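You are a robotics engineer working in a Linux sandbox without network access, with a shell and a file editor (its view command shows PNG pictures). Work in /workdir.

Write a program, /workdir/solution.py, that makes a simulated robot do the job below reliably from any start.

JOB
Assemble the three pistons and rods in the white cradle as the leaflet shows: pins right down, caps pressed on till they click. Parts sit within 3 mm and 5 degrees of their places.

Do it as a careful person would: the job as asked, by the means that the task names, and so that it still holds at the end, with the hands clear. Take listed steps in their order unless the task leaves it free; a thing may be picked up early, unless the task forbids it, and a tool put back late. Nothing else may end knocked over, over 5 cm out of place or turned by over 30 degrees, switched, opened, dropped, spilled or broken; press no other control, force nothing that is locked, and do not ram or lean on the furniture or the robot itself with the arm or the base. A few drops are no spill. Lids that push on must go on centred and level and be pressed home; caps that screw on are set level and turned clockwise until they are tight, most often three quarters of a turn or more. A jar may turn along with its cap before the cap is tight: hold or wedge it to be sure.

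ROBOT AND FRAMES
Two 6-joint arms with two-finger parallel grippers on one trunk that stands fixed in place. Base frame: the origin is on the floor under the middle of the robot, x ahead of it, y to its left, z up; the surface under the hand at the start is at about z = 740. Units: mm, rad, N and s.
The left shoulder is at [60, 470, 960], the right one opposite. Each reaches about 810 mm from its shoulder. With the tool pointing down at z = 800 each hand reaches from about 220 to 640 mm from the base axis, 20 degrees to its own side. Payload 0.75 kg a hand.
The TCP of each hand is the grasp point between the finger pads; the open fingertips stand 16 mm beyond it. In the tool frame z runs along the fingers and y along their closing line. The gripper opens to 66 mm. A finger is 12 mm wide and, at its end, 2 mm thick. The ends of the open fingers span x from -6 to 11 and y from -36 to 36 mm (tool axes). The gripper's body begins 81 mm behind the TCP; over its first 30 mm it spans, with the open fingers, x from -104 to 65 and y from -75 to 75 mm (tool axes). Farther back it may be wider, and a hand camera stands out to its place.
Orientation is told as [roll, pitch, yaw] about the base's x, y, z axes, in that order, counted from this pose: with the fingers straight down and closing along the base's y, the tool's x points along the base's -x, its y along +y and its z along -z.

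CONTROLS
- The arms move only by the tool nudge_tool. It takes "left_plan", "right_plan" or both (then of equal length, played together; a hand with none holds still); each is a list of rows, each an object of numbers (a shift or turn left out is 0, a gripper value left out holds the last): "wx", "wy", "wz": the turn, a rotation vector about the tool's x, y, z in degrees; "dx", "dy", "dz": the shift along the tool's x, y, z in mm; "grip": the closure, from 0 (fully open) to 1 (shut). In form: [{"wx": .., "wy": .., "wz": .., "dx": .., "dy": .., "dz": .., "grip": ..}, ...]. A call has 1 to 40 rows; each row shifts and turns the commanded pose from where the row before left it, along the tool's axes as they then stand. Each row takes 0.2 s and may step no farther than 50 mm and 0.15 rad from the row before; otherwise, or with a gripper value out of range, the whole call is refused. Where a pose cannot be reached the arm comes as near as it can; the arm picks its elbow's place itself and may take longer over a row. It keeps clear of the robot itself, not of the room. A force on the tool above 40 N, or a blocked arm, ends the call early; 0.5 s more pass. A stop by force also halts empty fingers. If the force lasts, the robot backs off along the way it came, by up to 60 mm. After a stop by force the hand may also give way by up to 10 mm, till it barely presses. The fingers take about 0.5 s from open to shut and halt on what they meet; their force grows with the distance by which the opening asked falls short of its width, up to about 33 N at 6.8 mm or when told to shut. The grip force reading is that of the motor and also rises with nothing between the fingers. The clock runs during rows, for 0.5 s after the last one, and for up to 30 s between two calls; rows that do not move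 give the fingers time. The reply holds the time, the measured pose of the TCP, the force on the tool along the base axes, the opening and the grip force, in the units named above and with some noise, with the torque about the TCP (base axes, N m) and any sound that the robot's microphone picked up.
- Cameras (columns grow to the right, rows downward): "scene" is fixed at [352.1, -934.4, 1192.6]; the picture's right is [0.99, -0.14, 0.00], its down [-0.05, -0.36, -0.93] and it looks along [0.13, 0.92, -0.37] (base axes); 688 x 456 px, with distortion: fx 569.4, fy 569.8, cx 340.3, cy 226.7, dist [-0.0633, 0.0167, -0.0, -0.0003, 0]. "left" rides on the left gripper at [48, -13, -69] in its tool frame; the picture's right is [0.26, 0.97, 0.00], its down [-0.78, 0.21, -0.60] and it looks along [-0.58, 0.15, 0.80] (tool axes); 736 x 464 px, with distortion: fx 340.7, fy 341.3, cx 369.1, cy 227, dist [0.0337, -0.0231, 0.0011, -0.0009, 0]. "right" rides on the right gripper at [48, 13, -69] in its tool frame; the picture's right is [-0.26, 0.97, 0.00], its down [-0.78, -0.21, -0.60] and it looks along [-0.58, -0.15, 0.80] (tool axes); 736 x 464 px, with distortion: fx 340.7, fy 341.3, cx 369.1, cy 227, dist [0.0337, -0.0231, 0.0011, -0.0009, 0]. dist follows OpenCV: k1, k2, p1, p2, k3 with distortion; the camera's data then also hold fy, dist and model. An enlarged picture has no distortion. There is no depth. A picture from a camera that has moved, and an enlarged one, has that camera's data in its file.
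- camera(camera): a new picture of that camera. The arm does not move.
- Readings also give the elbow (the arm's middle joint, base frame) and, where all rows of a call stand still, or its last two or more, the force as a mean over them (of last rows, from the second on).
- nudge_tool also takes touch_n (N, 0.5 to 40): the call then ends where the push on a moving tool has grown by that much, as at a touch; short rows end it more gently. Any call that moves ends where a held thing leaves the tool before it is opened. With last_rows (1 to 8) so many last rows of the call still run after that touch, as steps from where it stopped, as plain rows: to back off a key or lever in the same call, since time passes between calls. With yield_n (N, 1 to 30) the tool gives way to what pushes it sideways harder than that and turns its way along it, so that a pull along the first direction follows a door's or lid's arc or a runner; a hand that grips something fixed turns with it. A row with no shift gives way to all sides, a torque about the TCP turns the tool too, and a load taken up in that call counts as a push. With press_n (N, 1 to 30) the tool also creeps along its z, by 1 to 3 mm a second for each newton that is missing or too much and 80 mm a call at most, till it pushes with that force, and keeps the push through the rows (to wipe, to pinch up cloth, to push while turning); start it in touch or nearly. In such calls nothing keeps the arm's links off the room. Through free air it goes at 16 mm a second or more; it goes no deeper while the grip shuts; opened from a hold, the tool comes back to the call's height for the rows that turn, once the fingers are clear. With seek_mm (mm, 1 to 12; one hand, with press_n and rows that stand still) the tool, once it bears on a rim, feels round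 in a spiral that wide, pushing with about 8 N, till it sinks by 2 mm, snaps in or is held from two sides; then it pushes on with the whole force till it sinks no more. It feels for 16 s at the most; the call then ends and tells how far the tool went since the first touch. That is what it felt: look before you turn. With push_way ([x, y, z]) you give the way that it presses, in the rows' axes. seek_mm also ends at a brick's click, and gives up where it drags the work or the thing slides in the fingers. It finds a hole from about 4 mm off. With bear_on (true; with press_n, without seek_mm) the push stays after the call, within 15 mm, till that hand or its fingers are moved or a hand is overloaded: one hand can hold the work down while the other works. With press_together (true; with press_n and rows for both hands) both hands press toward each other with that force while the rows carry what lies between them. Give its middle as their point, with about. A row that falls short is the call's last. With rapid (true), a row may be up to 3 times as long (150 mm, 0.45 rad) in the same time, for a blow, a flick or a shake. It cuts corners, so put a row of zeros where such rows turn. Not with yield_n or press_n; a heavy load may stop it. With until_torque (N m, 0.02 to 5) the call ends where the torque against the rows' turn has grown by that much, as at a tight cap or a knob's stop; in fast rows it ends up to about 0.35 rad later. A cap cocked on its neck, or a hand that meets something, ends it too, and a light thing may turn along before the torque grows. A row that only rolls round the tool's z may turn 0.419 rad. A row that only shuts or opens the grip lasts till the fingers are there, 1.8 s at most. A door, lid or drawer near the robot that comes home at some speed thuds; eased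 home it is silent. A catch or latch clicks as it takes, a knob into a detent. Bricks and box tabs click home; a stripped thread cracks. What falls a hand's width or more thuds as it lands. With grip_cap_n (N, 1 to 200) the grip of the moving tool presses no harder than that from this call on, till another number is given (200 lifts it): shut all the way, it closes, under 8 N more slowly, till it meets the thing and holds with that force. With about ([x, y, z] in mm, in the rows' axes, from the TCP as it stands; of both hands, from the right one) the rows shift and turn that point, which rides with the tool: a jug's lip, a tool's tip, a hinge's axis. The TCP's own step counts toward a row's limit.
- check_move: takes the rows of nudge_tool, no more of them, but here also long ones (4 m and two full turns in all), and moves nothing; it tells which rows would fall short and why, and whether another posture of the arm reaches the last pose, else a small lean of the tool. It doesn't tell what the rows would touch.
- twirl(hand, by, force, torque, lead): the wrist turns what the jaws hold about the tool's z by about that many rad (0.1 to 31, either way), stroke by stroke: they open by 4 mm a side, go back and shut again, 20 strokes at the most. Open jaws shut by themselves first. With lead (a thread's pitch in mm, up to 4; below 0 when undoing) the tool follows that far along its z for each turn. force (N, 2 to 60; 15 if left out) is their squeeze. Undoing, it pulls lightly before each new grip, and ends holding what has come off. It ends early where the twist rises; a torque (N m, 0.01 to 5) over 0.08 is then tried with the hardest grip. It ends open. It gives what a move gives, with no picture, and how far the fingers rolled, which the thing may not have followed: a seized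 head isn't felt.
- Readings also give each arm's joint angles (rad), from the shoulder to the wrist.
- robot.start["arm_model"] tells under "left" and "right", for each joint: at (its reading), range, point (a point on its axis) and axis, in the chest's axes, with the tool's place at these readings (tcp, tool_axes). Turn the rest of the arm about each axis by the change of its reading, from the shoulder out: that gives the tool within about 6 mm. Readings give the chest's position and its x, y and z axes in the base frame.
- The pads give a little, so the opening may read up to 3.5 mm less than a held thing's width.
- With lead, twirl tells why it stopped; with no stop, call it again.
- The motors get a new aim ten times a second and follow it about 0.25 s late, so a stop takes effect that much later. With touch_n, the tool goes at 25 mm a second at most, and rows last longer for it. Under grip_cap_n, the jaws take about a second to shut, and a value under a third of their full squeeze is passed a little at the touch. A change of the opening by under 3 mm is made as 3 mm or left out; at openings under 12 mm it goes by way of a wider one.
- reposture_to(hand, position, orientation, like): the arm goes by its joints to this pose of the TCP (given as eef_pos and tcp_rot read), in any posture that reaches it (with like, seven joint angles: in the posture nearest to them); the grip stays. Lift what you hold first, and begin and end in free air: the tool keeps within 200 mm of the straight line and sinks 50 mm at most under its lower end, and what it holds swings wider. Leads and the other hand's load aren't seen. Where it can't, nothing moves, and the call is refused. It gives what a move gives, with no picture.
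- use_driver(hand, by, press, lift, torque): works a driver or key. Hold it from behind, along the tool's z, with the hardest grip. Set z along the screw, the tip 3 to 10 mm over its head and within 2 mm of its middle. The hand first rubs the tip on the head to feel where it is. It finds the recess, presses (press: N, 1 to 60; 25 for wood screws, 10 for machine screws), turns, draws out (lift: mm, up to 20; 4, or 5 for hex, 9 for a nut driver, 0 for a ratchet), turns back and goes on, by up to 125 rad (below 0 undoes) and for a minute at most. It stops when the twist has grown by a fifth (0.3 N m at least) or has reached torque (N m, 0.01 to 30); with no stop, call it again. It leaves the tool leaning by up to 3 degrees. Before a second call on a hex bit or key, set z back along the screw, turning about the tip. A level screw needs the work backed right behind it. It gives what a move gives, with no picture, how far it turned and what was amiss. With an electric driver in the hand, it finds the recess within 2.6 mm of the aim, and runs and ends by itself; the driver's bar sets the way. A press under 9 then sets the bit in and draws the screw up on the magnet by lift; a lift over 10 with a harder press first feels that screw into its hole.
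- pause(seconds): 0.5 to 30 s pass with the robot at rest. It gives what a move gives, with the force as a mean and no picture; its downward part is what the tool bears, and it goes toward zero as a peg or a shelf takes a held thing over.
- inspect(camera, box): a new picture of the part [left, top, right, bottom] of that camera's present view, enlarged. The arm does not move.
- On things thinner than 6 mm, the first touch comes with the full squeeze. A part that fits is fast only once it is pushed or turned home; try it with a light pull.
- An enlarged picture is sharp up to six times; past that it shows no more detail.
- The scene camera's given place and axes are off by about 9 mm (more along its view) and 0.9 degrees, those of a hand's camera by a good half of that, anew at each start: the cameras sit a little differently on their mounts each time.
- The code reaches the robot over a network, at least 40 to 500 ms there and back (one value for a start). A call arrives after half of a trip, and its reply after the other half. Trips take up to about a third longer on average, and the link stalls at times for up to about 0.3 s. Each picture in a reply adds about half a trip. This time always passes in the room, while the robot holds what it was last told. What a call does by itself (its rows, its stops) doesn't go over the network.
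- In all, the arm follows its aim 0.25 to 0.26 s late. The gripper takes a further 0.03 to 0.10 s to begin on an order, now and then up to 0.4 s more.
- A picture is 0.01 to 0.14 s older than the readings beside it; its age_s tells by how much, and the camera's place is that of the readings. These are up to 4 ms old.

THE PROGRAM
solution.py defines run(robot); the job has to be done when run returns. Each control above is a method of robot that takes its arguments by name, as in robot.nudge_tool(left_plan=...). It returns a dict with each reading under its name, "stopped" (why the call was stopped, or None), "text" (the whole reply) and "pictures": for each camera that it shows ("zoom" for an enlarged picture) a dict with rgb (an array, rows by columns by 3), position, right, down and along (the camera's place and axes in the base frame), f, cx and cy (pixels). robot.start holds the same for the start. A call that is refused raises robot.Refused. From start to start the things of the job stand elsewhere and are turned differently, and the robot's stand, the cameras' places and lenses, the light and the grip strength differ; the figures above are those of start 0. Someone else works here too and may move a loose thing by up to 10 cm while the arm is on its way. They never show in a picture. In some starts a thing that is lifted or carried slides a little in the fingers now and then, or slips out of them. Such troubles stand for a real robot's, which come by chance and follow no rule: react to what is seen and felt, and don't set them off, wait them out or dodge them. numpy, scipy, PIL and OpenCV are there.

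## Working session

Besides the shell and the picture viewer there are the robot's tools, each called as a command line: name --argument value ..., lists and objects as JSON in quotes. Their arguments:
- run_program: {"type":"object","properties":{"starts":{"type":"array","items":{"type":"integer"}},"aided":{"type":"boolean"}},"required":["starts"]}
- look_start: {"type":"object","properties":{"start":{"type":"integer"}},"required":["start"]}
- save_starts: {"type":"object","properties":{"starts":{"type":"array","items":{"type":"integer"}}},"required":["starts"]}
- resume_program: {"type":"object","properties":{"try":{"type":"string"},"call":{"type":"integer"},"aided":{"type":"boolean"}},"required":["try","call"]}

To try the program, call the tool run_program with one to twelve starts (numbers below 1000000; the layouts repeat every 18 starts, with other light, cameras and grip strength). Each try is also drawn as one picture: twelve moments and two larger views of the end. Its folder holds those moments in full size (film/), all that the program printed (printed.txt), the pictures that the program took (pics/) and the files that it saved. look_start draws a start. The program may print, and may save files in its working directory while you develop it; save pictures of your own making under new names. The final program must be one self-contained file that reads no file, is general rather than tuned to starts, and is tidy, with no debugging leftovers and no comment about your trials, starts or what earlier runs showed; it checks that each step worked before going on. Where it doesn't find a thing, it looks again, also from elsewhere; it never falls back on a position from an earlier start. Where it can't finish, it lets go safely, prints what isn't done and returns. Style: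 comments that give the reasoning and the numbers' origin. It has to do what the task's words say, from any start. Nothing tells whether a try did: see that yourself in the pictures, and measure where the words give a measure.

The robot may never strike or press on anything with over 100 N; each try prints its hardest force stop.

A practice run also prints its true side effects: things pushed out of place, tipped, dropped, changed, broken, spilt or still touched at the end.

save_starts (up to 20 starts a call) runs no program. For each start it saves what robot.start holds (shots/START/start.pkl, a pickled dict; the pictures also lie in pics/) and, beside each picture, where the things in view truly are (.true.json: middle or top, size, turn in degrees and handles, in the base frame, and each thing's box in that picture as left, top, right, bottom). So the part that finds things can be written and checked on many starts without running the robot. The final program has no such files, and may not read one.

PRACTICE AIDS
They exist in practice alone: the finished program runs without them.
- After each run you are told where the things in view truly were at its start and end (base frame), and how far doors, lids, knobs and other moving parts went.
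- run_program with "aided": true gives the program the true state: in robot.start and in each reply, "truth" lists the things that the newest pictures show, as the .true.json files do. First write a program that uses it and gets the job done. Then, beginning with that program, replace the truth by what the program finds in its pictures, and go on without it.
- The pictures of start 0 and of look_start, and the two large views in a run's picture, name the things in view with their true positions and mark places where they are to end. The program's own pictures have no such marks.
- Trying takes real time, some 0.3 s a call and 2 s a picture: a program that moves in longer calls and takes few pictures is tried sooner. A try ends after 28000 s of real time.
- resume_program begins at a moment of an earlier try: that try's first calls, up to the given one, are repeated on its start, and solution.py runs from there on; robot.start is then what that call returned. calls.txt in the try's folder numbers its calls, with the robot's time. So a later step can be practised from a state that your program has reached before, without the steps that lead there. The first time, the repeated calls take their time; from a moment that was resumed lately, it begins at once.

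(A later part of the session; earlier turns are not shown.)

```bash
cd /workdir && cat sol/j_job.py && cat sol/i_hands.py
```

```text
# ------------------------------------------------------------------------------------------------ the job

EYE = np.array([SPAN, 0, 0])


class Job(Hands):
    def member(self, kind, lane):
        return next(p for p in self.parts if p.kind is kind and p.lane == lane)

    def home(self, kind, lane):
        """Where a part is to end. Each goes by the one before it, since these have some play in the cradle."""
        T = self.lane(lane) @ kind.home
        if kind is CAPS:
            rod = inv(T) @ self.member(RODS, lane).pose
            return T @ pose(rz(heading(rod)), (*rod[:2, 3], 0))
        if kind is not PISTONS:
            bore = apply(inv(T) @ self.member(PISTONS, lane).pose, (BORE, 0, 0))
            T = T @ shift(*(bore - EYE * (kind is RODS))[:2])
        return T

    def error(self, part, lane):
        """The twist from a part's home to where it is; for a rod, that of its eye."""
        point = shift(*EYE * (part.kind is RODS))
        home = self.home(part.kind, lane) @ point
        return min((gap(home, part.pose @ turn @ point) for turn in part.kind.turns), key=lambda x: np.linalg.norm(x[3:]))

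    def sits(self, part, lane):
        """Well within what the job allows; a rod's eye also has to be within what the pin's chamfer takes up."""
        x = self.error(part, lane) * spread(1, (1, 1, part.kind is not PINS))
        NOTE('sits', part.kind.name, lane, x * DEG)
        return (np.linalg.norm(x[:2]) < (1.9 if part.kind is RODS else 2.5) and abs(x[2]) < 2 and np.linalg.norm(x[3:]) < 0.06
                and not part.unsure and (part.clicked or part.kind is not CAPS))

    def engaged(self, part, lane):
        """Whether a part is so far in the one before it that it can't be lifted off, or has no need to be."""
        x = self.error(part, lane)
        lo, hi = {PISTONS: ((-30, -6, 1), (6, 6, 16)), RODS: ((-45, -14, -5), (15, 14, 8)),
                  PINS: ((-4, -4, -5), (4, 4, 34)), CAPS: ((-19, -12, -5), (5, 12, 14))}[part.kind]
        return ((x[:3] > lo) & (x[:3] < hi)).all() and np.linalg.norm(x[3:] * (1, 0.6, 1)) < 0.25

    # -------------------------------------------------------------------------------------------- pistons

    def seat_piston(self, arm, lane):
        """The piston has 1.5 mm of room between the lane's end and the stop, so it goes down along the stop."""
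        piston = arm.load
        at = shift(z=-12) @ self.bring(arm, lambda: shift(z=12) @ self.home(PISTONS, lane), 22)()
        against, centre = at @ shift(0.4), apply(arm.hold, PISTONS.centre)
        # 12.5 mm over the seat the skirt is still above the lane, and the crown is already before the stop.
        arm.descend(shift(z=12.5) @ against @ inv(arm.hold), centre)
        NOTE('over', gap(at, piston.pose) * DEG)
        # At the middle seat the shoulder may come to its limit; the piston then slides down the rest by itself.
        height = next((z for z in range(-1, 12) if arm.ease(shift(z=z) @ against @ inv(arm.hold)) > 0.2), 12)
        arm.creep(shift(z=height) @ against @ inv(arm.hold), centre, 1.2, 8.0)
        NOTE('down', height, gap(at, piston.pose) * DEG)
        self.let_go(arm)
        self.look_piston(arm, piston, lane)

    def push_piston(self, piston, lane):
        """Mends a piston whose skirt has stayed on the lane, or in the air. A level push would tip it on to its crown,
        so the fingers' ends bear aslant on the pocket's lower edge."""
        def edge():
            return apply(piston.pose, (0, 0, -9.55))

        arm, R = self.pointer(piston, edge(), apply(self.lane(lane), (3, 0, LANE + 6)), 0)
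        self.travel(arm, stand_off(pose(R, edge() - R @ TIP)))
        if not self.look(arm, piston, spread(2, 0.04), 3.0):
            return self.lose(piston)
        arm.open_to(0)
        arm.descend(pose(R, edge() - R @ TIP), within=1.2, give=4.0)
        end = apply(self.lane(lane), (2, 0, LANE + 5))
        arm.creep(shift(z=end[2] - apply(arm.tool, TIP)[2]) @ arm.tool, within=1.2, give=4.0)
        arm.creep(pose(R, end - R @ TIP), within=1.2, give=(10, 12, 4))
        arm.glide(stand_off(shift(-8) @ arm.tool), 15)
        arm.open_to(66)
        self.look_piston(arm, piston, lane)

    def look_piston(self, arm, piston, lane):
        held, piston.pose = piston.pose, self.home(PISTONS, lane)
        perched = [piston.pose @ shift(32, 0, up - FLAT) @ pose(ry(tilt)) @ shift(-33, 0, FLAT)
                   for tilt in (0, 0.15, 0.3) for up in (2, 9)]
        if not self.look(arm, piston, spread(2, 0.05), 3.0, guesses=[held, *perched]):
            self.lose(piston)

    def pointer(self, part, first, last, opening):
        """The arm and the tool's axes for taking the corner of the fingers from one place to another, as nearly in
        line with the lanes as the arm reaches with ease."""
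        best, bodies = (-np.inf, None, None), self.things(but=part)
        for arm, turn, tilt in itertools.product(self.arms, np.arange(0, 0.8, 0.1), np.arange(0.5, 0.95, 0.05)):
            R = lean(heading(self.cradle.pose) - turn * arm.side, tilt)
            A, B = (pose(R, place - R @ CORNER) for place in (first, last))
            ease, skin = min(arm.ease(A), arm.ease(B), 0.7), arm.hand(opening)[1].skin
            marks = ease - 0.5 * turn - 0.3 * abs(tilt - 0.8) + first[1] * arm.side / 2000
            if ease > 0.22 and marks > best[0] and self.clearance(B, skin[skin[:, 2] < -20], bodies) > 4:
                best = marks, arm, R
        if best[1] is None:
            raise Trouble("no hand can push there")
        NOTE('pointer', best[0], best[1].name, pp(pose(best[2] @ DOWN)))
        return best[1:]

    # -------------------------------------------------------------------------------------------- rods and caps

    def skimming(self, arm, at):
        """The tool pose that holds the load at a pose on a lane, barely clear of it."""
        return shift(z=0.4) @ min(at @ arm.load.kind.turns, key=lambda T: distance(T, arm.load.pose)) @ inv(arm.hold)

    def slide(self, arm, at, point=(0, 0, 0), within=0.8, bear=4.0):
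        """Slides the load along its lane, whose lips leave 1.2 mm on either side; over a rod's length that is 11 mrad."""
        arm.creep(self.skimming(arm, at), apply(arm.hold, point), within, (12, 12, bear), 0.007)

    def look_flat(self, arm, part, beside):
        """Measures a rod or cap that has been left on a lane. A low view tells little of how far along it is."""
        held, T = part.pose, inv(self.cradle.pose) @ part.pose
        part.pose = self.cradle.pose @ pose(rz(heading(T)) @ FLIP[int(T[2, 2] < 0)], (*T[:2, 3], LANE + HALF))
        if arm.slant(part.pose) > 0.8:
            self.face(arm, part.middle, 0, 0.1, 190)
        if not self.look(arm, part, lying(part.pose, 1.5, 0.25, 0.003, 0.02), 2.5, [beside], [held]):
            self.lose(part)

    def lay_rod(self, arm, lane):
        """42 mm back, the eye is 8 mm clear of the piston's skirt."""
        self.lower(arm, self.bring(arm, lambda: self.lane(lane) @ RODS.home @ shift(-42), 22)(), 0)
        self.slide_rod(arm, lane)

    def slide_rod(self, arm, lane):
        """It never goes back: the shoulder's play would then lift the eye. 1 mm past its place the eye meets the crown."""
        rod, piston = arm.load, self.member(PISTONS, lane)
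        if self.error(rod, lane)[0] < -14:
            self.slide(arm, self.home(RODS, lane) @ shift(-11), EYE, 1.5)
        self.check_hold(arm, beside=[piston])
        NOTE('rod0', self.error(rod, lane) * DEG)
        # The pocket now sets the eye's height; bearing down would only make the big end bind on the lane.
        self.slide(arm, self.home(RODS, lane) @ shift(0.1), EYE, bear=0.5)
        NOTE('rod', self.error(rod, lane) * DEG)
        self.let_go(arm)
        self.look_flat(arm, rod, piston)

    def lay_cap(self, arm, lane):
        """Slides the cap most of the way on the studs, which it meets 22 mm from its place."""
        cap, rod = arm.load, self.member(RODS, lane)
        self.lower(arm, self.bring(arm, lambda: self.lane(lane) @ CAPS.home @ shift(-40), 22)(), 0)
        self.slide(arm, self.home(CAPS, lane) @ shift(-31), within=1.5)
        self.check_hold(arm, beside=[rod])
        self.heard = ""
        self.slide(arm, self.home(CAPS, lane) @ shift(-6), within=1.2)
        NOTE('cap', self.error(cap, lane) * DEG)
        self.let_go(arm)
        self.look_flat(arm, cap, rod)

    def press_cap(self, cap, lane):
        """Pushes on the cap's round back with the fingers' ends, 20 mm apart so that they can't slip off sideways.

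        The push goes through rod, pin and piston into the cradle's stop, and a little down, which keeps the rod
        between the lips. The arm whose shoulder is nearer to the lane's line has the shorter lever for it.
        """
        def clicked():
            cap.clicked |= "snap" in self.heard or "click" in self.heard
            return cap.clicked

        def behind(x):
            home = self.home(CAPS, lane)
            R = lean(heading(home), 0.8)
            return pose(R, apply(home, (x - 21.2, 0, 1.5)) - R @ CORNER)

        rod = self.member(RODS, lane)
        arm = min(self.arms, key=lambda a: abs(apply(inv(self.lane(lane)), shoulder(a.side))[1]))
        self.travel(arm, stand_off(behind(-10)))
        if not self.look(arm, cap, ASKEW if cap.askew else lying(cap.pose, 1.5, 0.25, 0.01, 0.02), 3.0, [rod]):
            return self.lose(cap)
        arm.open_to(20)
        arm.descend(behind(self.error(cap, lane)[0] - 5), CORNER, 1.5)
        arm.creep(behind(0), CORNER, 1.5, (8, 12, 3), 0.015)
        with contextlib.suppress(Trouble):      # where the robot ends the push by itself, the cap may still be home
            arm.press(unit(self.home(CAPS, lane)[:3, 0] - (0, 0, 0.15)), CORNER, 36, clicked)
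        arm.glide(stand_off(shift(-5) @ arm.tool), 15)
        arm.open_to(66)
        if clicked():
            cap.pose = self.home(CAPS, lane)
        self.look_flat(arm, cap, rod)

    # -------------------------------------------------------------------------------------------- pins

    def insert_pin(self, arm, lane):
        """The fingers lead the pin through the piston's wall and into the rod's eye; it slides down the rest."""
        pin, piston = arm.load, self.member(PISTONS, lane)
        site = self.bring(arm, lambda: shift(z=18) @ self.home(PINS, lane), 40, [piston])
        foot = np.array([0, 0, -19 * np.sign(site()[2, 2])])

        def left(depth=0):
            return apply(piston.pose, (BORE, 0, FLAT - depth)) - apply(arm.tool @ arm.hold, foot)

        for _ in range(4):
            arm.descend(shift(*arm.axes @ (-4.5, 0, 25)) @ site() @ inv(arm.hold), apply(arm.hold, foot), 1.5)
            self.check_hold(arm, beside=[piston])
            NOTE('pin', left() @ arm.axes, pp(pin.pose))
            arm.creep(shift(*left() + arm.axes @ (-3, 0, 1.5)) @ arm.tool, apply(arm.hold, foot), 1.0)
            if self.feel_in(arm, left):
                arm.creep(shift(*left(21)) @ arm.tool, apply(arm.hold, foot), 1.5, 9.0)
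                NOTE('pin', left() @ arm.axes, pp(pin.pose))
                if left()[2] > 5:
                    self.let_go(arm)
                    return self.look_pin(arm, pin, lane)
            arm.glide(shift(z=20) @ arm.tool)
            self.check_hold(arm, 3.0, [piston])
        raise Trouble("the pin did not go into its hole")

    def feel_in(self, arm, left):
        """Sets the pin's foot down short of the hole and slides it outward, bearing lightly, till it sinks.

        Its chamfer takes up 1.5 mm, which is no more than the arm strays in two steps; sliding, it can't pass the hole.
        """
        free = arm.ahead[2]
        for _ in range(12):
            out, side, up = left() @ arm.axes
            if up > 3 or out < -2.5:
                break
            bearing = arm.ahead[2] < free - 4
            step = np.array([0.8 * (out > 0.5 or bearing), 0.7 * side * (abs(side) > 1.1), -2.0 * (not bearing)])
            arm.step(step)
            NOTE('  feel', step, left() @ arm.axes, arm.ahead, (arm.aim - arm.read_joints()) * 1000)
        return left()[2] > 3

    def look_pin(self, arm, pin, lane):
        """Sees how far a pin stands out, by where on the hole's axis its black bore shows: from 35 degrees aside or
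        more, that is a disc at least e times darker than the rim, and nothing else there comes near a fifth of that."""
        piston = self.member(PISTONS, lane)
        for turn in (None, 0, 0.5):
            pin.pose = shift(z=27) @ self.home(PINS, lane)      # the hand keeps clear of the most that it may stand out
            if turn is not None:
                self.face(arm, apply(piston.pose, (BORE, 0, FLAT)), turn, 0.6, 180)
            pin.pose = self.home(PINS, lane)
            if arm.slant(pin.pose @ shift(z=19)) > 0.7 and self.look(arm, piston, lying(piston.pose, 0.8, 0.3, 0.005, 0.008), 2.5):
                top = self.home(PINS, lane) @ shift(z=19)
                shot = arm.shoot((apply(top, (0, 0, 12)), 80))
                places = [top @ shift(*play, z) for z in np.arange(-3, 32, 0.5) for play in [(0, 0), *arc(0.5, n=6)]]
                contrasts = [np.percentile((shot.tone(T, 5) - shot.tone(T, 3)).mean(1), 20) for T in places]
                NOTE('bore', max(contrasts), gap(top, places[np.argmax(contrasts)])[:3])
                if max(contrasts) > 0.45:
                    pin.pose, pin.askew = places[np.argmax(contrasts)] @ shift(z=-19), False
                    return
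        self.lose(pin)

    def press_pin(self, pin, lane):
        """Pushes a pin that has stuck down with a corner of the shut fingers. If it then still stands on the rod's
        eye, 27 mm out, the rod is shifted under it."""
        top, corner = pin.middle + (0, 0, 19), np.array([7.5, 0, 15.6])
        depth = top[2] - self.home(PINS, lane)[2, 3] - 19
        pin.presses += 1
        if depth > 20 and pin.presses % 2 == 0:
            self.advance(self.member(RODS, lane), lane)
            return self.look_pin(self.nearer(top), pin, lane)
        ways = [(arm, pose(R, top - R @ corner)) for arm in self.arms
                for R in (lean(arm.bearing(top), tilt) for tilt in np.arange(0.3, 1.1, 0.05))]
        arm, goal = max(ways, key=lambda w: min(w[0].ease(shift(z=-depth) @ w[1]), 0.35) - 0.1 * w[1][2, 2])
        self.travel(arm, shift(z=30) @ goal)
        arm.open_to(0)
        arm.descend(shift(z=1) @ goal, corner, 1.5)
        arm.creep(shift(z=-depth) @ goal, corner, 1.5, 6.0)
        arm.press(np.array([0, 0, -1.0]), corner, 28, lambda: apply(arm.tool, corner)[2] < top[2] - depth + 0.5)
        arm.glide(stand_off(arm.tool))
        arm.open_to(50)
        self.look_pin(arm, pin, lane)

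    # -------------------------------------------------------------------------------------------- all together

    def goals(self, kind, lane):
        """Poses in which the fingers may leave a part in its lane, and what speaks against each."""
        home = self.home(kind, lane)
        if kind is PISTONS:
            return ([(shift(z=drop) @ home, drop / 40) for drop in (0, 4, 8)]
                    + [(home @ shift(-short, 0, LANE + FLAT - AXIS), 0.1 + short / 150) for short in (12, 20, 28)])
        return [(shift(z=18 * (kind is PINS)) @ home, 0)]

    def advance(self, part, lane):
        """One step that brings a part nearer to its place."""
        kind, goals, engaged = part.kind, self.goals(part.kind, lane), self.engaged(part, lane) and not part.unsure
        if engaged and kind is not RODS:
            return {PISTONS: self.push_piston, PINS: self.press_pin, CAPS: self.press_cap}[kind](part, lane)
        if part.unsure:     # to where one of its holes looks up
            goals = [(T @ pose(R), 0) for T in self.stops(part) for R in FLIP]
        worth, arm, grasp, goal = self.plan(part, goals, [] if engaged else self.stops(part))
        if worth < 0.06 and not engaged:
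            worth, arm, grasp, goal = self.plan(part, goals, self.stops(part) + self.stops(part, True))
        if worth <= 0:
            self.lose(part)     # it may lie otherwise than it seemed to
            raise Trouble(f"no hand can take the {kind.name} where it lies")
        NOTE('plan', kind.name, lane, round(worth, 2), arm.name, desc(grasp[0]), pp(inv(self.cradle.pose) @ goal))
        if engaged:
            self.grip(arm, part, grasp)
            return self.slide_rod(arm, lane)
        self.take(arm, part, grasp)
        if any(goal is T for T, _ in goals) and np.linalg.norm((goal - self.home(kind, lane))[:2, 3]) < 8:
            {PISTONS: self.seat_piston, RODS: self.lay_rod, PINS: self.insert_pin, CAPS: self.lay_cap}[kind](arm, lane)
        else:
            self.set_down(arm, goal)

    def check(self, part):
        """Looks again at a part that was seen to sit; if it no longer does, it counts as loose."""
        lane, arm = part.lane, self.nearer(part.middle)
        self.face(arm, part.middle, 0, 0.2, 190)
        if part.kind in (RODS, CAPS):
            self.look_flat(arm, part, self.member(PISTONS if part.kind is RODS else RODS, lane))
        else:
            (self.look_pin if part.kind is PINS else self.look_piston)(arm, part, lane)
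        if not self.sits(part, lane):
            part.lane = None

    def to_do(self):
        """In the leaflet's order. The middle piston goes first, as it needs most room for the hand; after that the
        middle lane comes last, as its near end is where parts change hands."""
        return [(kind, lane) for kind in KINDS for lane in ((0, 1, -1) if kind is PISTONS else (1, -1, 0))
                if not any(p.kind is kind and p.lane == lane for p in self.parts)]

    def work(self):
        """One step of the job."""
        for arm in self.arms:
            self.free_hand(arm)
        if self.missing():
            self.comb(self.cradle.middle)
        if self.missing():
            raise Trouble(f"a {self.missing()[0].name} is not to be found")
        falls, self.falls = self.falls, []
        for lane in (-1, 0, 1):
            # Only the last part in a lane can be knocked out of its place, and a pin not even then.
            last = max((p for p in self.parts if p.lane == lane), key=lambda p: KINDS.index(p.kind), default=None)
            if last and last.kind in (PISTONS, RODS) and any(last.distance((*place[:2], last.middle[2])) < 45 for place in falls):
                self.check(last)
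        kind, lane = self.to_do()[0]
        home = apply(self.home(kind, lane), kind.model.middle)
        # A part that has been brought to the lane or to the middle of the table comes before all that lie to the sides.
        part = min((p for p in self.parts if p.kind is kind and p.lane is None),
                   key=lambda p: min(np.linalg.norm((p.middle - (home[0], 0.4 * home[1], 0)) * (0.3, 1, 0)),
                                     3 * np.linalg.norm(p.middle - home) - 100))
        if part.unsure and abs(part.pose[2, 2]) > 0.4:
            self.find_clip(part)
        if self.sits(part, lane):
            part.lane, part.place = lane, inv(self.cradle.pose) @ part.pose
            checkpoint(self, f'{kind.name}{lane}')
        elif part in self.parts:
            self.advance(part, lane)

    def assemble(self):
        self.calibrate()
        self.survey()
        checkpoint(self, 'survey')
        self.rest()

    def rest(self):
        # Where all goes well, a part takes up to four steps and the job 20 minutes; a fallen piston takes eight steps more.
        steps, last = collections.Counter(), "it does not come to sit"
        while self.to_do():
            steps[self.to_do()[0]] += 1
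            if max(steps.values()) > 20 or self.reading["t"] > 90 * 60:
                raise Trouble(f"gave up on a {self.to_do()[0][0].name}: {last}")
            try:
                self.work()
            except Trouble as trouble:
                last = trouble
                NOTE('TROUBLE', trouble)

    def withdraw(self):
        """Puts down whatever is still held, and takes both hands clear of the work."""
        for arm in self.arms:
            with contextlib.suppress(Trouble):
                self.free_hand(arm)
        for arm in sorted(self.arms, key=lambda a: abs(a.tool[1, 3])):
            with contextlib.suppress(Trouble):
                self.park(arm)
# ------------------------------------------------------------------------------------------------ taking and putting down

def span(width):
    """The opening with which the fingers come and go."""
    return min(66.0, width + 20)


def stand_off(T):
    """Back from a grasp to where the part shows clear of the fingers, and these pass over it."""
    return shift(z=max(0, 38 + 60 * T[2, 2])) @ T @ shift(z=-60)


class Hands(Eyes):
    """Chooses grasps and moves parts about. A part often needs both arms, as neither reaches the whole table."""

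    def lane(self, lane):
        return self.cradle.pose @ shift(y=lane * PITCH)

    def marks(self, arm, part, at, grasps):
        """From 0 to 1, for each like-looking turn of a part at a pose and for each grasp.

        They are 0 below 0.2 rad to spare at the joints, there or on the way in and out, and nearly full from 0.45 rad and with
        4 mm of room round the hand. A pose in which the hand has missed the part counts for less, so that the next
        try has another view and grip.
        """
        holds, widths, _ = (np.array(column) for column in zip(*grasps))
        tools = (at @ part.kind.turns[:, None] @ holds).reshape(-1, 4, 4)
        ease = np.min([arm.ease(tools), arm.ease(shift(z=35) @ tools) + 0.05, arm.ease(tools @ shift(z=-60)) + 0.05], axis=0)
        ease *= tools[:, 2, 2] < -0.2
        marks = (ease > 0.2) * (0.92 * np.minimum(ease / 0.45, 1) + 0.1 * np.minimum(ease, 0.8))
        for T in part.missed:
            marks *= 1 - 0.3 * (np.linalg.norm((tools - T)[:, :3] * (100, 100, 100, 0.5), axis=(1, 2)) < 40)
        # Where a part seems to lie below the table, the arm's reckoning is off by that much, and so is the table.
        tools = shift(z=max(0, TABLE - apply(at, part.model.skin)[:, 2].min())) @ tools
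        for width in set(widths):
            skin, those = arm.hand(span(width))[1].skin, (marks > 0) & (np.resize(widths, len(marks)) == width)
            if those.any():
                room = np.minimum(self.clearance(tools[those], skin, self.things(but=part), 4),
                                  self.clearance(tools[those], skin[skin[:, 2] < -110] - (0, 0, 60), [TRUNK], 4))
                marks[those] *= np.maximum(room, 0) / 4
        return marks.reshape(-1, len(grasps))

    def best_turn(self, arm, part, at, G, width):
        """Marks for one grasp on a part at a pose, and the like-looking pose that gets them."""
        marks = self.marks(arm, part, at, [(G, width, 0)])
        return marks.max(), at @ part.kind.turns[marks.argmax()]

    def stops(self, part, all_ways=False):
        """Free places within reach of both arms: the near end of the middle lane, and the table before the cradle.

        To turn a part over, it may be set down in all ways, in the middle of the table or nearer to where it is.
        """
        def free(T):
            return self.clearance(shift(z=15) @ T, part.model.skin, [b for b in self.parts if b is not part]) > 14

        rest, radius = part.kind.rests[0], part.model.radius
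        lane = self.cradle.pose @ shift(-158 + part.model.middle[0] - part.model.skin[:, 0].min(), 0, LANE)
        sites = [self.cradle.pose @ shift(x - radius, y) for x in (-190, -250) for y in (0, 70, -70, 200, -200)]
        sites = [T for T in sites if free(T @ rest)]
        if not all_ways:
            return [T @ rest for T in [lane] * int(free(lane @ rest)) + sites][:2]
        sites = sites[:1] + sorted(sites[1:], key=lambda T: abs(T[1, 3] - 250 * np.sign(part.middle[1])))[:1]
        return [T @ pose(rz(a)) @ rest for T in sites for rest in part.kind.rests for a in np.arange(8) * np.pi / 4]

    def plan(self, part, goals, stops):
        """The first leg of the best way to one of some goals (pose, cost), as (worth, arm, grasp, pose to bring it to).

        A way's worth is the product of its grasps' marks at both their ends; each stop on it costs a third.
        """
        grasps = part.kind.grasps
        poses = [T for T, _ in goals] + [T for T in stops if distance(T, part.pose) > 15]
        marks = np.array([[self.marks(arm, part, T, grasps).max(0) for arm in self.arms] for T in [part.pose, *poses]])
        here, there = marks[0], marks[1:]
        legs = there * [1 - cost for _, _, cost in grasps]
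        worth = np.array([1.0 - cost for _, cost in goals] + [0] * (len(poses) - len(goals)))
        for _ in range(4):
            holding = (legs * worth[:, None, None]).max(0)
            worth[len(goals):] = (there * holding).max((1, 2))[len(goals):] * 2 / 3
        ways = here * legs * worth[:, None, None]
        n, a, g = np.unravel_index(ways.argmax(), ways.shape)
        return ways.max(), self.arms[a], grasps[g], poses[n]

    def grip(self, arm, part, grasp):
        """Looks at a part from close by and grips it."""
        G, width, _ = grasp
        part.pose = self.best_turn(arm, part, part.pose, G, width)[1]
        part.missed.append(part.pose @ G)
        self.travel(arm, stand_off(part.pose @ G))
        if not self.look(arm, part, ASKEW if part.askew else lying(part.pose, 5, 3, 0.015, 0.06), 6.0):
            self.lose(part)
            raise Trouble(f"the {part.kind.name} is not where it was")
        part.pose = min(part.pose @ part.kind.turns, key=lambda T: distance(stand_off(T @ G), arm.tool))
        if self.best_turn(arm, part, part.pose, G, width)[0] <= 0:
            raise Trouble(f"the {part.kind.name} needs another grasp")
        if abs(arm.opening - span(width)) > 3:
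            arm.open_to(span(width))
        left = arm.descend(part.pose @ G, within=1.0)
        NOTE('at grasp', left, gap(part.pose @ G, arm.tool) * DEG)
        if np.linalg.norm(left) > 5:
            raise Trouble(f"the fingers did not get round the {part.kind.name}")
        arm.open_to(0)
        NOTE('shut', arm.opening, gap(part.pose @ G, arm.tool) * DEG)
        # The pads give by up to 3.5 mm.
        if not width - 4.5 < arm.opening < width + 2.5:
            arm.open_to(span(width))
            raise Trouble(f"the fingers did not close on the {part.kind.name} as they should")
        part.missed.pop()
        # The fingers centre the part along their closing line; in the other ways it stays where it lay.
        arm.load, arm.hold = part, shift(*gap(arm.tool, part.pose @ G)[:3] * (1, 0, 1)) @ inv(G)

    def take(self, arm, part, grasp):
        """Grips a part, lifts it and sees how it sits in the fingers."""
        self.grip(arm, part, grasp)
        arm.glide(shift(z=35) @ arm.tool, 8)
        self.check_hold(arm, 3.0)

    def check_hold(self, arm, reach=2.0, beside=()):
        """Measures the part in the fingers, where it may have slid, along with the cradle and parts beside it."""
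        part = arm.load
        if not self.look(arm, part, spread(reach, 0.03 * reach), reach, beside):
            raise Trouble(f"the {part.kind.name} has slid in the fingers")
        NOTE('hold', pp(inv(arm.hold)))

    def bring(self, arm, site, above, beside=()):
        """Carries the load to a height above a site, and looks. A site is a function that gives a pose, as a look
        may mend what it rests on. Gives such a function again, for the like-looking pose that suits the hand."""
        marks, at = self.best_turn(arm, arm.load, site(), inv(arm.hold), arm.opening)
        if marks <= 0:
            raise Trouble(f"the {arm.load.kind.name} sits too badly in the fingers")
        turn = inv(site()) @ at
        self.travel(arm, shift(z=above) @ site() @ turn @ inv(arm.hold))
        self.check_hold(arm, beside=beside)
        return lambda: site() @ turn

    def lower(self, arm, at, sink=0.7):
        """Lowers the load on to what will bear it; gives how far it stays above its pose."""
        centre = arm.load.kind.centre
        arm.descend(shift(z=-sink) @ at @ inv(arm.hold), apply(arm.hold, centre), 1.0, 5.0)
        NOTE('lowered', gap(at, arm.load.pose) * DEG)
        return (apply(arm.load.pose, centre) - apply(at, centre))[2]

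    def let_go(self, arm):
        """Opens the fingers without a push on them, and backs off."""
        arm.relax()
        arm.load.askew, arm.load = False, None
        arm.open_to(span(arm.opening))
        arm.glide(stand_off(arm.tool), 15)

    def set_down(self, arm, at):
        part = arm.load
        at = self.bring(arm, lambda: at, 25)()
        self.lower(arm, at)
        self.let_go(arm)
        part.pose = at
        if not self.look(arm, part, lying(at, 3, 1, 0.03, 0.05)):
            self.lose(part)

    def free_hand(self, arm):
        """After trouble: empties a hand, or finds what has fallen from it."""
        part = arm.load
        if part and arm.opening < 5:
            arm.load = None
            arm.glide(shift(z=30) @ arm.tool)
            arm.open_to(66)
            self.lose(part)
        elif part:
            # Only what has something right under it may be let go where it is.
            if self.clearance(part.pose, part.model.skin, self.things(but=part)) > 2:
                for all_ways in (False, True):
                    marks, at = max((self.best_turn(arm, part, T, inv(arm.hold), arm.opening)
                                     for T in self.stops(part, all_ways)), key=lambda b: b[0])
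                    if marks > 0:
                        break
                self.travel(arm, shift(z=30) @ at @ inv(arm.hold))
                self.lower(arm, at)
            self.let_go(arm)
            if not self.look(arm, part, ASKEW):
                self.lose(part)
```

```bash
cd /workdir && cat sol/e_arm.py sol/f_cell.py
```

```text
# ------------------------------------------------------------------------------------------------ one arm

class Trouble(Exception):
    """A step went wrong in a way that a new look and a new try may mend."""


# By how much a joint comes to rest beside its aim (rad): sag, and friction against the way it last went. These are
# the means of slow moves to and fro; each arm goes on to learn its own.
SAG = np.array([0, 22, 7, 0, 2, 0]) / 1000
FRICTION = np.array([5.5, 16, 7, 3, 2, 4]) / 1000
STIFFNESS = np.array([80, 250, 250, 45, 90, 30]) * 1000     # N mm a radian: the joints' torque over their lag in pushes
TIP = np.array([4.2, 0, 15.6])          # between the fingers' ends, in the tool's axes
CORNER = np.array([-0.7, 0, 15.6])      # of their ends, the one that leads when the camera is on the low side


def camera_pose(picture):
    axes = np.c_[picture["right"], picture["down"], picture["along"]]
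    return pose(Rotation.from_matrix(axes).as_matrix(), picture["position"])


class Arm:
    """Takes and tells true poses: the readings are off by an angle at each joint, which calibrate() finds."""

    def __init__(self, cell, name):
        self.cell, self.name, self.side = cell, name, SIDE[name]
        self.lens = cell.robot.start["pictures"][name]
        self.mount = inv(self.read_pose()) @ camera_pose(self.lens)
        self.offset, self.way = np.zeros(6), np.zeros(6)    # way: in which each joint went last
        self.ahead = np.zeros(3)                            # by how much the tool has fallen short of its last steps
        self.sag, self.friction = SAG.copy(), FRICTION.copy()
        self.load = self.hold = None        # the part in the fingers, and its pose in the tool's axes
        self.hands = {}
        self.take_up(self.read_joints() - self.sag)

    def read(self, what):
        return self.cell.reading[f"{self.name}_{what}"]

    def read_pose(self):
        return pose(Rotation.from_euler("xyz", self.read("tcp_rot")).as_matrix() @ DOWN, self.read("eef_pos"))

    def read_joints(self):
        """From the pose, which reads ten times finer than the joints' own readings."""
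        return backward(self.side, self.read_pose())

    @property
    def joints(self):
        return self.read_joints() + self.offset

    @property
    def tool(self):
        return forward(self.side, self.joints)

    @property
    def opening(self):
        return self.read("gripper_width")

    def hand(self, opening=None):
        """Models of the fingers alone and of the whole hand."""
        opening = round(2 * (self.opening if opening is None else opening)) / 2
        if opening not in self.hands:
            self.hands[opening] = Model(finger_solids(opening)), hand_model(self.side, opening)
        return self.hands[opening]

    def body(self):
        return Body(self.hand()[1], self.tool)

    def ease(self, T):
        """How far (rad) the joints at this pose stay from their limits and from a straight elbow or wrist."""
        q = (backward(self.side, T) - self.offset).T
        elbow = q[2] + min(0, self.offset[2]) - BEND
        return np.min([elbow, q[4], 2.2 - q[4], 0.2 + 4 * (1.22 - q[1]), 2.2 - abs(q[3]), 3.05 - abs(q[5])], axis=0)

    # -------------------------------------------------------------------------------------------- moving

    def take_up(self, aim):
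        """Sets the commanded pose outright; rows are only steps from it."""
        T = forward(self.side, aim)
        turn = Rotation.from_matrix(T[:3, :3] @ DOWN).as_euler("xyz")
        self.cell.call("reposture_to", hand=self.name, position=T[:3, 3].tolist(), orientation=turn.tolist())
        self.aim = aim

    def send(self, aims, grip=None):
        """Commands these joint aims, one row each; steps that might be too long for a row are split."""
        aims = [q for a, b in zip([self.aim, *aims], aims)
                for q in np.linspace(a, b, int(distance(*(forward(self.side, e) for e in (a, b))) / 40) + 2)[1:]]
        for first in range(0, len(aims), 40):
            batch = aims[first:first + 40]
            poses = [forward(self.side, q) for q in [self.aim, *batch]]
            steps = [gap(A, B) * spread(1, 180 / np.pi) for A, B in zip(poses, poses[1:])]
            rows = [dict(zip(("dx", "dy", "dz", "wx", "wy", "wz"), step.round(5).tolist())) for step in steps]
            if grip is not None:
                rows[0]["grip"] = float(grip)
            reply = self.cell.call("nudge_tool", **{self.name + "_plan": rows})
            stopped = reply["stopped"] or "out of reach" * ("out of reach" in reply["text"])
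            self.aim = batch[-1]
            if self.load:
                self.load.pose = self.tool @ self.hold
            if stopped:
                self.way[:] = 0
                self.take_up(self.read_joints() - self.sag)
                raise Trouble(f"the {self.name} arm was stopped: {stopped}")

    def open_to(self, opening):
        self.send([self.aim], grip=1 - opening / 66)

    def bend(self, q, force, point):
        """By how much the joints' aims must lead for the tool to bear with a force at one of its points."""
        return force @ jacobian(self.side, q, apply(forward(self.side, q), point))[:3] / STIFFNESS

    def neutral(self, q):
        """The aim at which the joints, with the load that they carry, would stay at q even without friction."""
        aim = q - self.offset - self.sag
        if self.load:
            aim = aim + self.bend(q, np.array([0, 0, self.load.kind.weight]), apply(self.hold, self.load.kind.centre))
        return aim

    def relax(self):
        """Takes all push off the tool, which then stays where it is when the fingers open."""
        neutral = self.neutral(self.joints)
        if (np.abs(self.aim - neutral) > self.friction + 0.01).any():
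            self.send([neutral + np.clip(self.aim - neutral, -0.5 * self.friction, 0.5 * self.friction)])

    def follow(self, path, speed):
        """Goes through true joint vectors, at up to speed mm a row, easing in and out."""
        start = self.joints
        path = np.array([start, *path])
        poses = [forward(self.side, q) for q in path]
        legs = [distance(A, B) + 1e-6 for A, B in zip(poses, poses[1:])]
        run = np.r_[0, np.cumsum(legs)]
        n = int(np.ceil(1.6 * run[-1] / speed))
        marks = run[-1] * (1 - np.cos(np.pi * np.arange(n + 1) / n)) / 2
        rows = np.array([np.interp(marks, run, column) for column in path.T]).T
        aims, self.ahead = [], np.zeros(3)
        for step, q in zip(np.diff(rows, axis=0), rows[1:]):
            self.way = np.clip(self.way + step / 0.001, -1, 1)
            aims.append(self.neutral(q) + self.way * self.friction)
        self.send(aims)
        # What the joints that went far enough fell short by tells their sag at this posture.
        moved_far = np.abs(path[-1] - path[max(0, len(path) - 4)]) > 0.02
        self.sag += 0.5 * moved_far * np.clip(self.joints - path[-1], -0.01, 0.01) * (SAG > 0.005)

    def line(self, A, B):
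        """True joint vectors along the straight line from one tool pose to another."""
        x, n = gap(A, B), int(distance(A, B) / 10) + 1
        return [backward(self.side, A @ twist(x * i / n)) for i in range(1, n + 1)]

    @property
    def axes(self):
        """Outward along the arm, to the left of that, and up."""
        return rz(-self.side * self.joints[0])

    def step(self, by, turn=0.0, point=TIP):
        """Shifts the command along those axes, and turns it about the upright through a point of the tool.

        Where the waist has to turn back, most of its play is added.
        """
        T = forward(self.side, self.aim)
        pivot = shift(*apply(T, point))
        T = shift(*self.axes @ by) @ pivot @ pose(rz(turn)) @ inv(pivot) @ T
        waist = backward(self.side, T)[0] - self.aim[0]
        way = np.sign(waist) if abs(waist) > 0.0005 else self.way[0]
        play = 0.75 * (way - self.way[0]) * self.friction[0] * np.linalg.norm(self.tool[:3, 3] - shoulder(self.side))
        self.way[0], before = way, apply(self.tool, point)
        self.send([backward(self.side, shift(*self.axes @ (0, -self.side * play, 0)) @ T)])
        self.ahead = self.ahead + by - (apply(self.tool, point) - before) @ self.axes

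    def creep(self, goal, point=TIP, within=0.8, give=8.0, swing=0.03):
        """Takes a point of the tool straight to where a pose has it, in checked steps of 3 mm; gives what is left.

        The commanded turn takes effect in steps of about 8 mrad, which shake the fingers by a millimetre or two, so
        the heading is mended only where it is off by more than swing. Where the command has run ahead by give mm,
        the tool touches something, and goes no farther that way; give may have a number for each of the axes.
        """
        def left():
            return (apply(goal, point) - apply(self.tool, point)) @ axes

        axes = self.axes
        whole = left()
        for _ in range(int(np.linalg.norm(whole) / 3) + 8):
            before = left()
            beyond = max(0, before @ unit(whole) - 3)
            miss = before - beyond * unit(whole)
            # Shoulder and elbow have 20 and 6 mm of play at the fingers: turning them back does more harm than good.
            way = np.sign([whole[0] + 3, -self.side * self.way[0], whole[2] - 3])
            due = (miss * way > within * np.array([0.5, 0.5, 1.2])) | (np.abs(miss) > (2.5, 1.2 * within, 4))
            due[:2] &= np.linalg.norm(miss[:2]) > within
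            # A lead counts by the push that it makes, and the waist is the softest joint by far.
            due &= self.ahead * (1.2, 0.6, 1) * np.sign(miss) < give
            turn = logr((goal @ inv(self.tool))[:3, :3])[2]
            turn *= 0.7 * (abs(turn) > (swing if beyond else 2 * swing))
            if not (due.any() or turn and not beyond):
                break
            step = due * miss * (1.0 if beyond else 0.7)
            self.step(step, turn, point)
            NOTE('  creep', step, round(1000 * turn), left() @ axes.T, round(1000 * logr((goal @ inv(self.tool))[:3, :3])[2]), self.ahead, ((self.aim - self.read_joints()) * 1000).round())
        return axes @ left()

    def descend(self, goal, point=TIP, within=0.8, give=8.0):
        """Comes down on a pose steeply from the near side, so that no joint has to turn back on the last stretch."""
        axes = rz(-self.side * backward(self.side, goal)[0])
        side = np.sign((self.tool[:3, 3] - goal[:3, 3]) @ axes[:, 1] + 1e-9)
        far, near = (shift(*axes @ (-r, t * side, z)) @ goal for r, t, z in ((8, 6, 18), (3, 2.5, 9)))
        self.follow(self.line(self.tool, far) + self.line(far, near), 12)
        return self.creep(goal, point, within, give)

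    def press(self, way, point, most, done):
        """Pushes along a way, harder by 2 N at each step, till the function done says so or the force is reached.

        The waist is several times softer at the fingers than the other joints, so merely aiming beyond the work
        would push askew: each joint's aim leads by what its own share of the force takes.
        """
        start = self.tool
        for force in np.arange(2, most + 1, 2):
            if done():
                break
            gone = (apply(self.tool, point) - apply(start, point)) @ way
            q = backward(self.side, shift(*way * gone) @ start)
            lead = self.bend(q, force * way, point)
            if abs(lead[0]) > 0.1:
                # At 0.13 rad of lag the robot takes the arm for blocked, so a harder push has to run more along the arm.
                aside = self.bend(q, np.cross((0, 0, 1), way), point)
                lead -= aside * (lead[0] - 0.1 * np.sign(lead[0])) / aside[0]
            self.send([self.neutral(q) + lead])
            NOTE('press', force, 'gone', apply(self.tool, point) - apply(start, point), 'F', self.read('ft_force'), 'dq', ((self.aim - self.read_joints()) * 1000).round(), self.cell.heard)
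        self.way[:] = 0
        self.relax()

    def glide(self, goal, speed=12):
        self.follow(self.line(self.tool, goal), speed)

    # -------------------------------------------------------------------------------------------- looking

    def shoot(self, *targets):
        """A view for each target (a place and how many mm across it), or else the whole view."""
        camera, lens = self.tool @ self.mount, self.lens
        size = np.array(lens["rgb"].shape[1::-1])
        boxes = []
        for place, across in targets or [(apply(camera, (0, 0, 1)), 9)]:
            P = apply(inv(camera), place)
            # Enlarging shows more detail up to six times.
            half = size / 2 * np.clip(across * lens["f"] / max(P[2], 1) / size[1], 1 / 6, 1)
            middle = np.clip(lens["f"] * P[:2] / max(P[2], 1) + (lens["cx"], lens["cy"]), half, size - half)
            box = [int(v) for v in (*(middle - half), *(middle + half))]
            if box not in boxes:
                boxes.append(box)
        views = [View(self.cell.call("inspect", camera=self.name, box=box)["pictures"]["zoom"]) for box in boxes]
        return Shot(camera, views, (self.hand()[0], inv(self.mount)))

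    def sight(self, target, azimuth, tilt, distance):
        """The tool pose that shows a place in the upper part of the picture, which the fingers leave free."""
        R = lean(azimuth, tilt)
        ray = self.mount[:3, :3] @ (0, -0.34, 0.94)
        return pose(R, target - R @ (self.mount[:3, 3] + distance * ray))

    def slant(self, at):
        """The angle between the camera's line of sight to a pose and that pose's z axis."""
        return np.arccos(abs(unit((inv(at) @ self.tool @ self.mount)[:3, 3])[2]))

    def bearing(self, place):
        """The azimuth of a place from this arm's shoulder."""
        way = np.asarray(place) - shoulder(self.side)
        return np.arctan2(way[1], way[0])


# ------------------------------------------------------------------------------------------------ the workplace

CAMERA_SPREAD = spread(1.2, 0.005)      # of a calibrated hand camera's pose, from the residuals of calibrations


def green_patch(shot):
    """Where on the table the largest patch of green lies, which is the cradle's plate; None if there is none."""
    view = shot.views[0]
    mask = (likeness(view.blurred(1), GREEN) > 0.5).astype(np.uint8)
    mask = cv2.morphologyEx(mask, cv2.MORPH_OPEN, np.ones((3, 3)))
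    v, u = np.nonzero(mask)
    if len(u) < 300:
        return None
    P = on_plane(shot, view, np.c_[u, v], TABLE + 7)
    # The leaflet's drawings are green too, but seem to lie farther off than any place that an arm can reach.
    P = P[P[:, 0] < 720]
    return (np.percentile(P, 3, axis=0) + np.percentile(P, 97, axis=0)) / 2 if len(P) > 300 else None


def on_plane(shot, view, uv, height):
    """Where the rays through these pixels come down to a height."""
    rays = view.rays(uv) @ shot.pose[:3, :3].T
    return shot.pose[:3, 3] + rays * ((height - shot.pose[2, 3]) / np.minimum(rays[:, 2], -1e-3))[:, None]


class Cell:
    """The robot and what is known of the things round it."""

    def __init__(self, robot):
        self.robot, self.reading, self.heard = robot, robot.start, ""
        self.cradle = self.leaflet = None
        self.racks, self.parts = [], []
        self.falls = []     # places where something may have been hit by a falling part
        self.arms = [Arm(self, name) for name in SIDE]

    def call(self, control, **arguments):
        try:
            reply = getattr(self.robot, control)(**arguments)
        except self.robot.Refused as refusal:
            raise Trouble(f"{control} was refused: {refusal}")
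        if "left_eef_pos" in reply:
            self.reading = reply
        self.heard += "".join(line for line in reply["text"].splitlines() if line.startswith("heard"))
        return reply

    def other(self, arm):
        return self.arms[1 - self.arms.index(arm)]

    def nearer(self, place):
        return self.arms[int(place[1] < 0)]

    def things(self, but=None):
        return [b for b in (self.cradle, self.leaflet, TRUNK, *self.racks, *self.parts) if b and b is not but]

    def scene(self, arm):
        """What may show in a hand's pictures and is modelled well enough to say what it hides."""
        return [self.cradle, *self.parts, *self.racks, self.other(arm).body()]

    def place_cradle(self, T):
        self.cradle = self.cradle or Body(CRADLE, T)
        self.cradle.pose = T
        self.leaflet = Body(LEAFLET, T @ LEAFLET_PLACE)

    # -------------------------------------------------------------------------------------------- keeping clear

    def clearance(self, poses, points, bodies, most=25.0):
        """The least distance to the table and to some bodies, up to most, of points at a pose or at each of many."""
        P = points @ np.swapaxes(poses[..., :3, :3], -1, -2) + poses[..., None, :3, 3]
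        least, lo, hi = np.minimum(most, P[..., 2] - TABLE), P.reshape(-1, 3).min(0), P.reshape(-1, 3).max(0)
        for body in bodies:
            skin = apply(body.pose, body.model.skin)
            first, last = skin.min(0) - most - 3, skin.max(0) + most + 3
            if (first < hi).all() and (last > lo).all():
                near = P[..., 2] < last[2]
                for axis in (0, 1):
                    near &= (P[..., axis] > first[axis]) & (P[..., axis] < last[axis])
                least[near] = np.minimum(least[near], body.distance(P[near], most))
        return least.min(-1)

    def swept(self, arm, path, bodies):
        """The clearance of hand and load at each joint vector of a path."""
        points = arm.hand()[1].skin
        if arm.load:
            points = np.r_[points, apply(arm.hold, arm.load.model.skin)]
        return self.clearance(np.array([forward(arm.side, q) for q in path]), points, bodies)

    def routes(self, arm, goal):
        """Ways to a pose: up, across and down again, from the lowest to the highest."""
        for height in (0, 70, 100, 130, 170, 220):
            A, B = (shift(z=max(0, TABLE + height - T[2, 3])) @ T for T in (arm.tool, goal))
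            if min(arm.ease(A), arm.ease(B)) < min(0.15, arm.ease(arm.tool), arm.ease(goal)) - 0.01:
                continue
            qa, qb = backward(arm.side, A), backward(arm.side, B)
            across = np.linspace(qa, qb, int(np.abs(qb - qa).max() / 0.03) + 2)
            yield arm.line(arm.tool, A) + list(across[1:]) + arm.line(B, goal)

    def cross(self, arm, goal):
        """Takes a hand to a pose by the lowest way that keeps 18 mm clear, which is twice what the tool strays."""
        things, ways = self.things(but=arm.load), []
        for path in self.routes(arm, goal):
            room = self.swept(arm, path, things)
            # Near both ends the way only has to lead away from whatever is close there.
            rise = 2.0 * np.arange(len(path))
            lack = (np.minimum(18, np.minimum(room[0] + rise, room[-1] + rise[::-1]) - 2) - room).max()
            if room.min() > min(room[0], room[-1], 8) - 2:
                ways.append((lack + 0.5 * len(ways), path))
            if lack <= 0:
                break
        if not ways:
            raise Trouble(f"no free way for the {arm.name} hand")
        arm.follow(min(ways, key=lambda w: w[0])[1], 25 if arm.load else 36)

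    def park(self, arm):
        """Hand up and out to its own side."""
        goal = pose(lean(-0.3 * arm.side, 0), (340, 400 * arm.side, 960))
        if np.linalg.norm(arm.tool[:3, 3] - goal[:3, 3]) > 30:
            self.cross(arm, goal)

    def travel(self, arm, goal):
        """Only one arm works at a time, so that the two can't meet."""
        self.park(self.other(arm))
        self.cross(arm, goal)

    def face(self, arm, target, turn=0.0, tilt=0.15, distance=260):
        """Turns a hand's camera on a place, from as near to the wanted stand as the arm reaches with ease."""
        way, things = rz(arm.bearing(target))[:, 0], self.things(but=arm.load)
        changes = itertools.product(range(0, 200, 15), (0, -0.1, 0.1, -0.2, 0.2, 0.35), (0, 30, 60))
        for back, more, up in sorted(changes, key=lambda c: c[0] + 250 * abs(c[1]) + c[2]):
            goal = shift(*(0, 0, up) - back * way) @ arm.sight(target, arm.bearing(target) - turn * arm.side,
                                                               tilt + more, distance)
            if arm.ease(goal) > 0.3 and self.swept(arm, [backward(arm.side, goal)], things)[0] > 20:
                return self.travel(arm, goal)
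        raise Trouble(f"the {arm.name} camera has no view of a place")

    # -------------------------------------------------------------------------------------------- calibration

    def fit_mount(self, arm, shot):
        """The camera's true place on the hand, from the fingers in its picture, and the inverse of its covariance.

        It is off by about 5 mm and half a degree; the search goes to more than twice that.
        """
        fingers = Body(Model(finger_solids(arm.opening)[::2]), np.eye(4))
        camera, fits = Shot(arm.mount, shot.views, (PIN, shift(z=-100))), []
        guesses = [shift(*by) for by in itertools.product(range(-12, 13, 4), repeat=3)]
        for T in search(camera, fingers.model, guesses, 2, keep=8):
            camera.pose = inv(T) @ arm.mount
            for reach in (3.0, 1.5):
                fit = Fit([camera], {camera: spread(5, 0.004)}, [fingers], [fingers], reach)
            fits.append((fit.share[fingers], camera.pose, fit.doubt[camera]))
        share, arm.mount, doubt = max(fits, key=lambda f: f[0])
        NOTE('mount', share, arm.mount[:3, 3])
        # The fingers' model is true at their ends, but may be turned about these by half a degree.
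        about = adjoint(inv(arm.mount) @ shift(*TIP)) * spread(0.3, 0.01)
        return arm.mount, np.linalg.inv(doubt + about @ about.T)

    def find_cradle(self, arm):
        """The first sight of the cradle, while the camera's pose is still off by degrees."""
        for y, z in ((20, 960), (120, 1000), (-100, 1000)):
            self.travel(arm, pose(lean(-0.2 * arm.side, 0.1), (400, y * arm.side, z)))
            shot = arm.shoot()
            patch = green_patch(shot)
            if patch is None:
                continue
            guesses = [pose(rz(yaw), (*patch[:2], TABLE)) @ shift(50) for yaw in np.arange(-0.4, 0.41, 0.04)]
            fits = []
            for T in search(shot, CRADLE, guesses, 70):
                body = Body(CRADLE, T)
                fits.append((Fit([shot], {body: spread(30, 0.1)}, [], [body], 8.0).share[body], body.pose))
            share, T = max(fits, key=lambda f: f[0], default=(0, None))
            if share > 0.5:
                return shot, T
        raise Trouble("the cradle is not to be seen")

    def calibrate(self):
        """Finds each arm's joint offsets and camera mount, and the cradle, from views of the cradle."""
        sights, mounts = [], {}
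        for arm in self.arms:
            shot, seen = self.find_cradle(arm)
            if self.cradle is None:
                self.place_cradle(pose(rz(heading(seen)), (*seen[:2, 3], TABLE)))
            mounts[arm] = self.fit_mount(arm, shot)
            shot.pose = self.cradle.pose @ inv(seen) @ shot.pose
            # Azimuth beside the bearing, tilt, distance and point of aim: the postures of the work, and some more.
            views = [None, (0, 0.1, 240, -90, 0), (0.1, 0.6, 200, -30, 45), (-0.7, 0.7, 190, -20, 60),
                     (-0.7, 0.3, 170, -70, 80), (0, 0.75, 180, 0, 10), (0.6, 0.4, 220, -80, 30),
                     (0, 0.35, 160, -120, 0), (-0.5, 0.9, 230, 0, 90), (-0.3, 0.1, 250, -100, 110)]
            for view in views:
                if view:
                    turn, tilt, distance, x, y = view
                    self.face(arm, apply(self.cradle.pose, (x, y * arm.side, LANE)), turn, tilt, distance)
                    shot = arm.shoot()
                shot.pose = self.cradle.pose @ inv(search(shot, CRADLE, [self.cradle.pose], 15)[0]) @ shot.pose
                fit = Fit([shot], {shot: spread(20, 0.05)}, [self.cradle], [self.cradle], 5.0)
                if fit.share[self.cradle] > 0.45:
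                    sights.append((arm, arm.read_joints(), inv(self.cradle.pose) @ shot.pose,
                                   np.linalg.inv(fit.doubt[shot] + np.diag(spread(0.3, 0.0015) ** 2))))
                    self.solve(sights, mounts)
            if sum(s[0] is arm for s in sights) < 5:
                raise Trouble(f"the {arm.name} arm could not be calibrated")
        return sights

    def solve(self, sights, mounts):
        """Least squares for the cradle's pose, the offsets and the mounts, over all sights of the cradle so far."""
        level = pose(rz(heading(self.cradle.pose)), (*self.cradle.pose[:2, 3], TABLE))
        for _ in range(4):
            H, b = np.zeros((30, 30)), np.zeros(30)

            def add(columns, J, info, error):
                H[np.ix_(columns, columns)] += J.T @ info @ J
                b[columns] -= J.T @ info @ error

            add(np.r_[:6], np.eye(6), np.diag(spread((50, 50, 1), (1e-4, 1e-4, 0.1)) ** -2), gap(level, self.cradle.pose))
            for arm, first in zip(self.arms, (6, 18)):
                add(np.r_[first:first + 6], np.eye(6), np.diag(spread(0.025, 0.06) ** -2), arm.offset)
                mount, info = mounts.get(arm, (arm.mount, np.eye(6)))
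                add(np.r_[first + 6:first + 12], np.eye(6), info, gap(mount, arm.mount))
                for _, q, seen, info in (s for s in sights if s[0] is arm):
                    camera = forward(arm.side, q + arm.offset) @ arm.mount
                    J = np.kron(np.eye(2), camera[:3, :3].T) @ jacobian(arm.side, q + arm.offset, camera[:3, 3])
                    error = gap(self.cradle.pose @ seen, camera)
                    # A sight that disagrees with the rest counts for less.
                    doubted = info / (1 + error @ info @ error / 30 * (len(sights) > 4))
                    add(np.r_[:6, first:first + 12], np.c_[-adjoint(inv(seen)), J, np.eye(6)], doubted, error)
            x = np.linalg.solve(H, b)
            self.place_cradle(self.cradle.pose @ twist(x[:6]))
            for arm, first in zip(self.arms, (6, 18)):
                arm.offset = arm.offset + x[first:first + 6]
                arm.mount = arm.mount @ twist(x[first + 6:first + 12])
```

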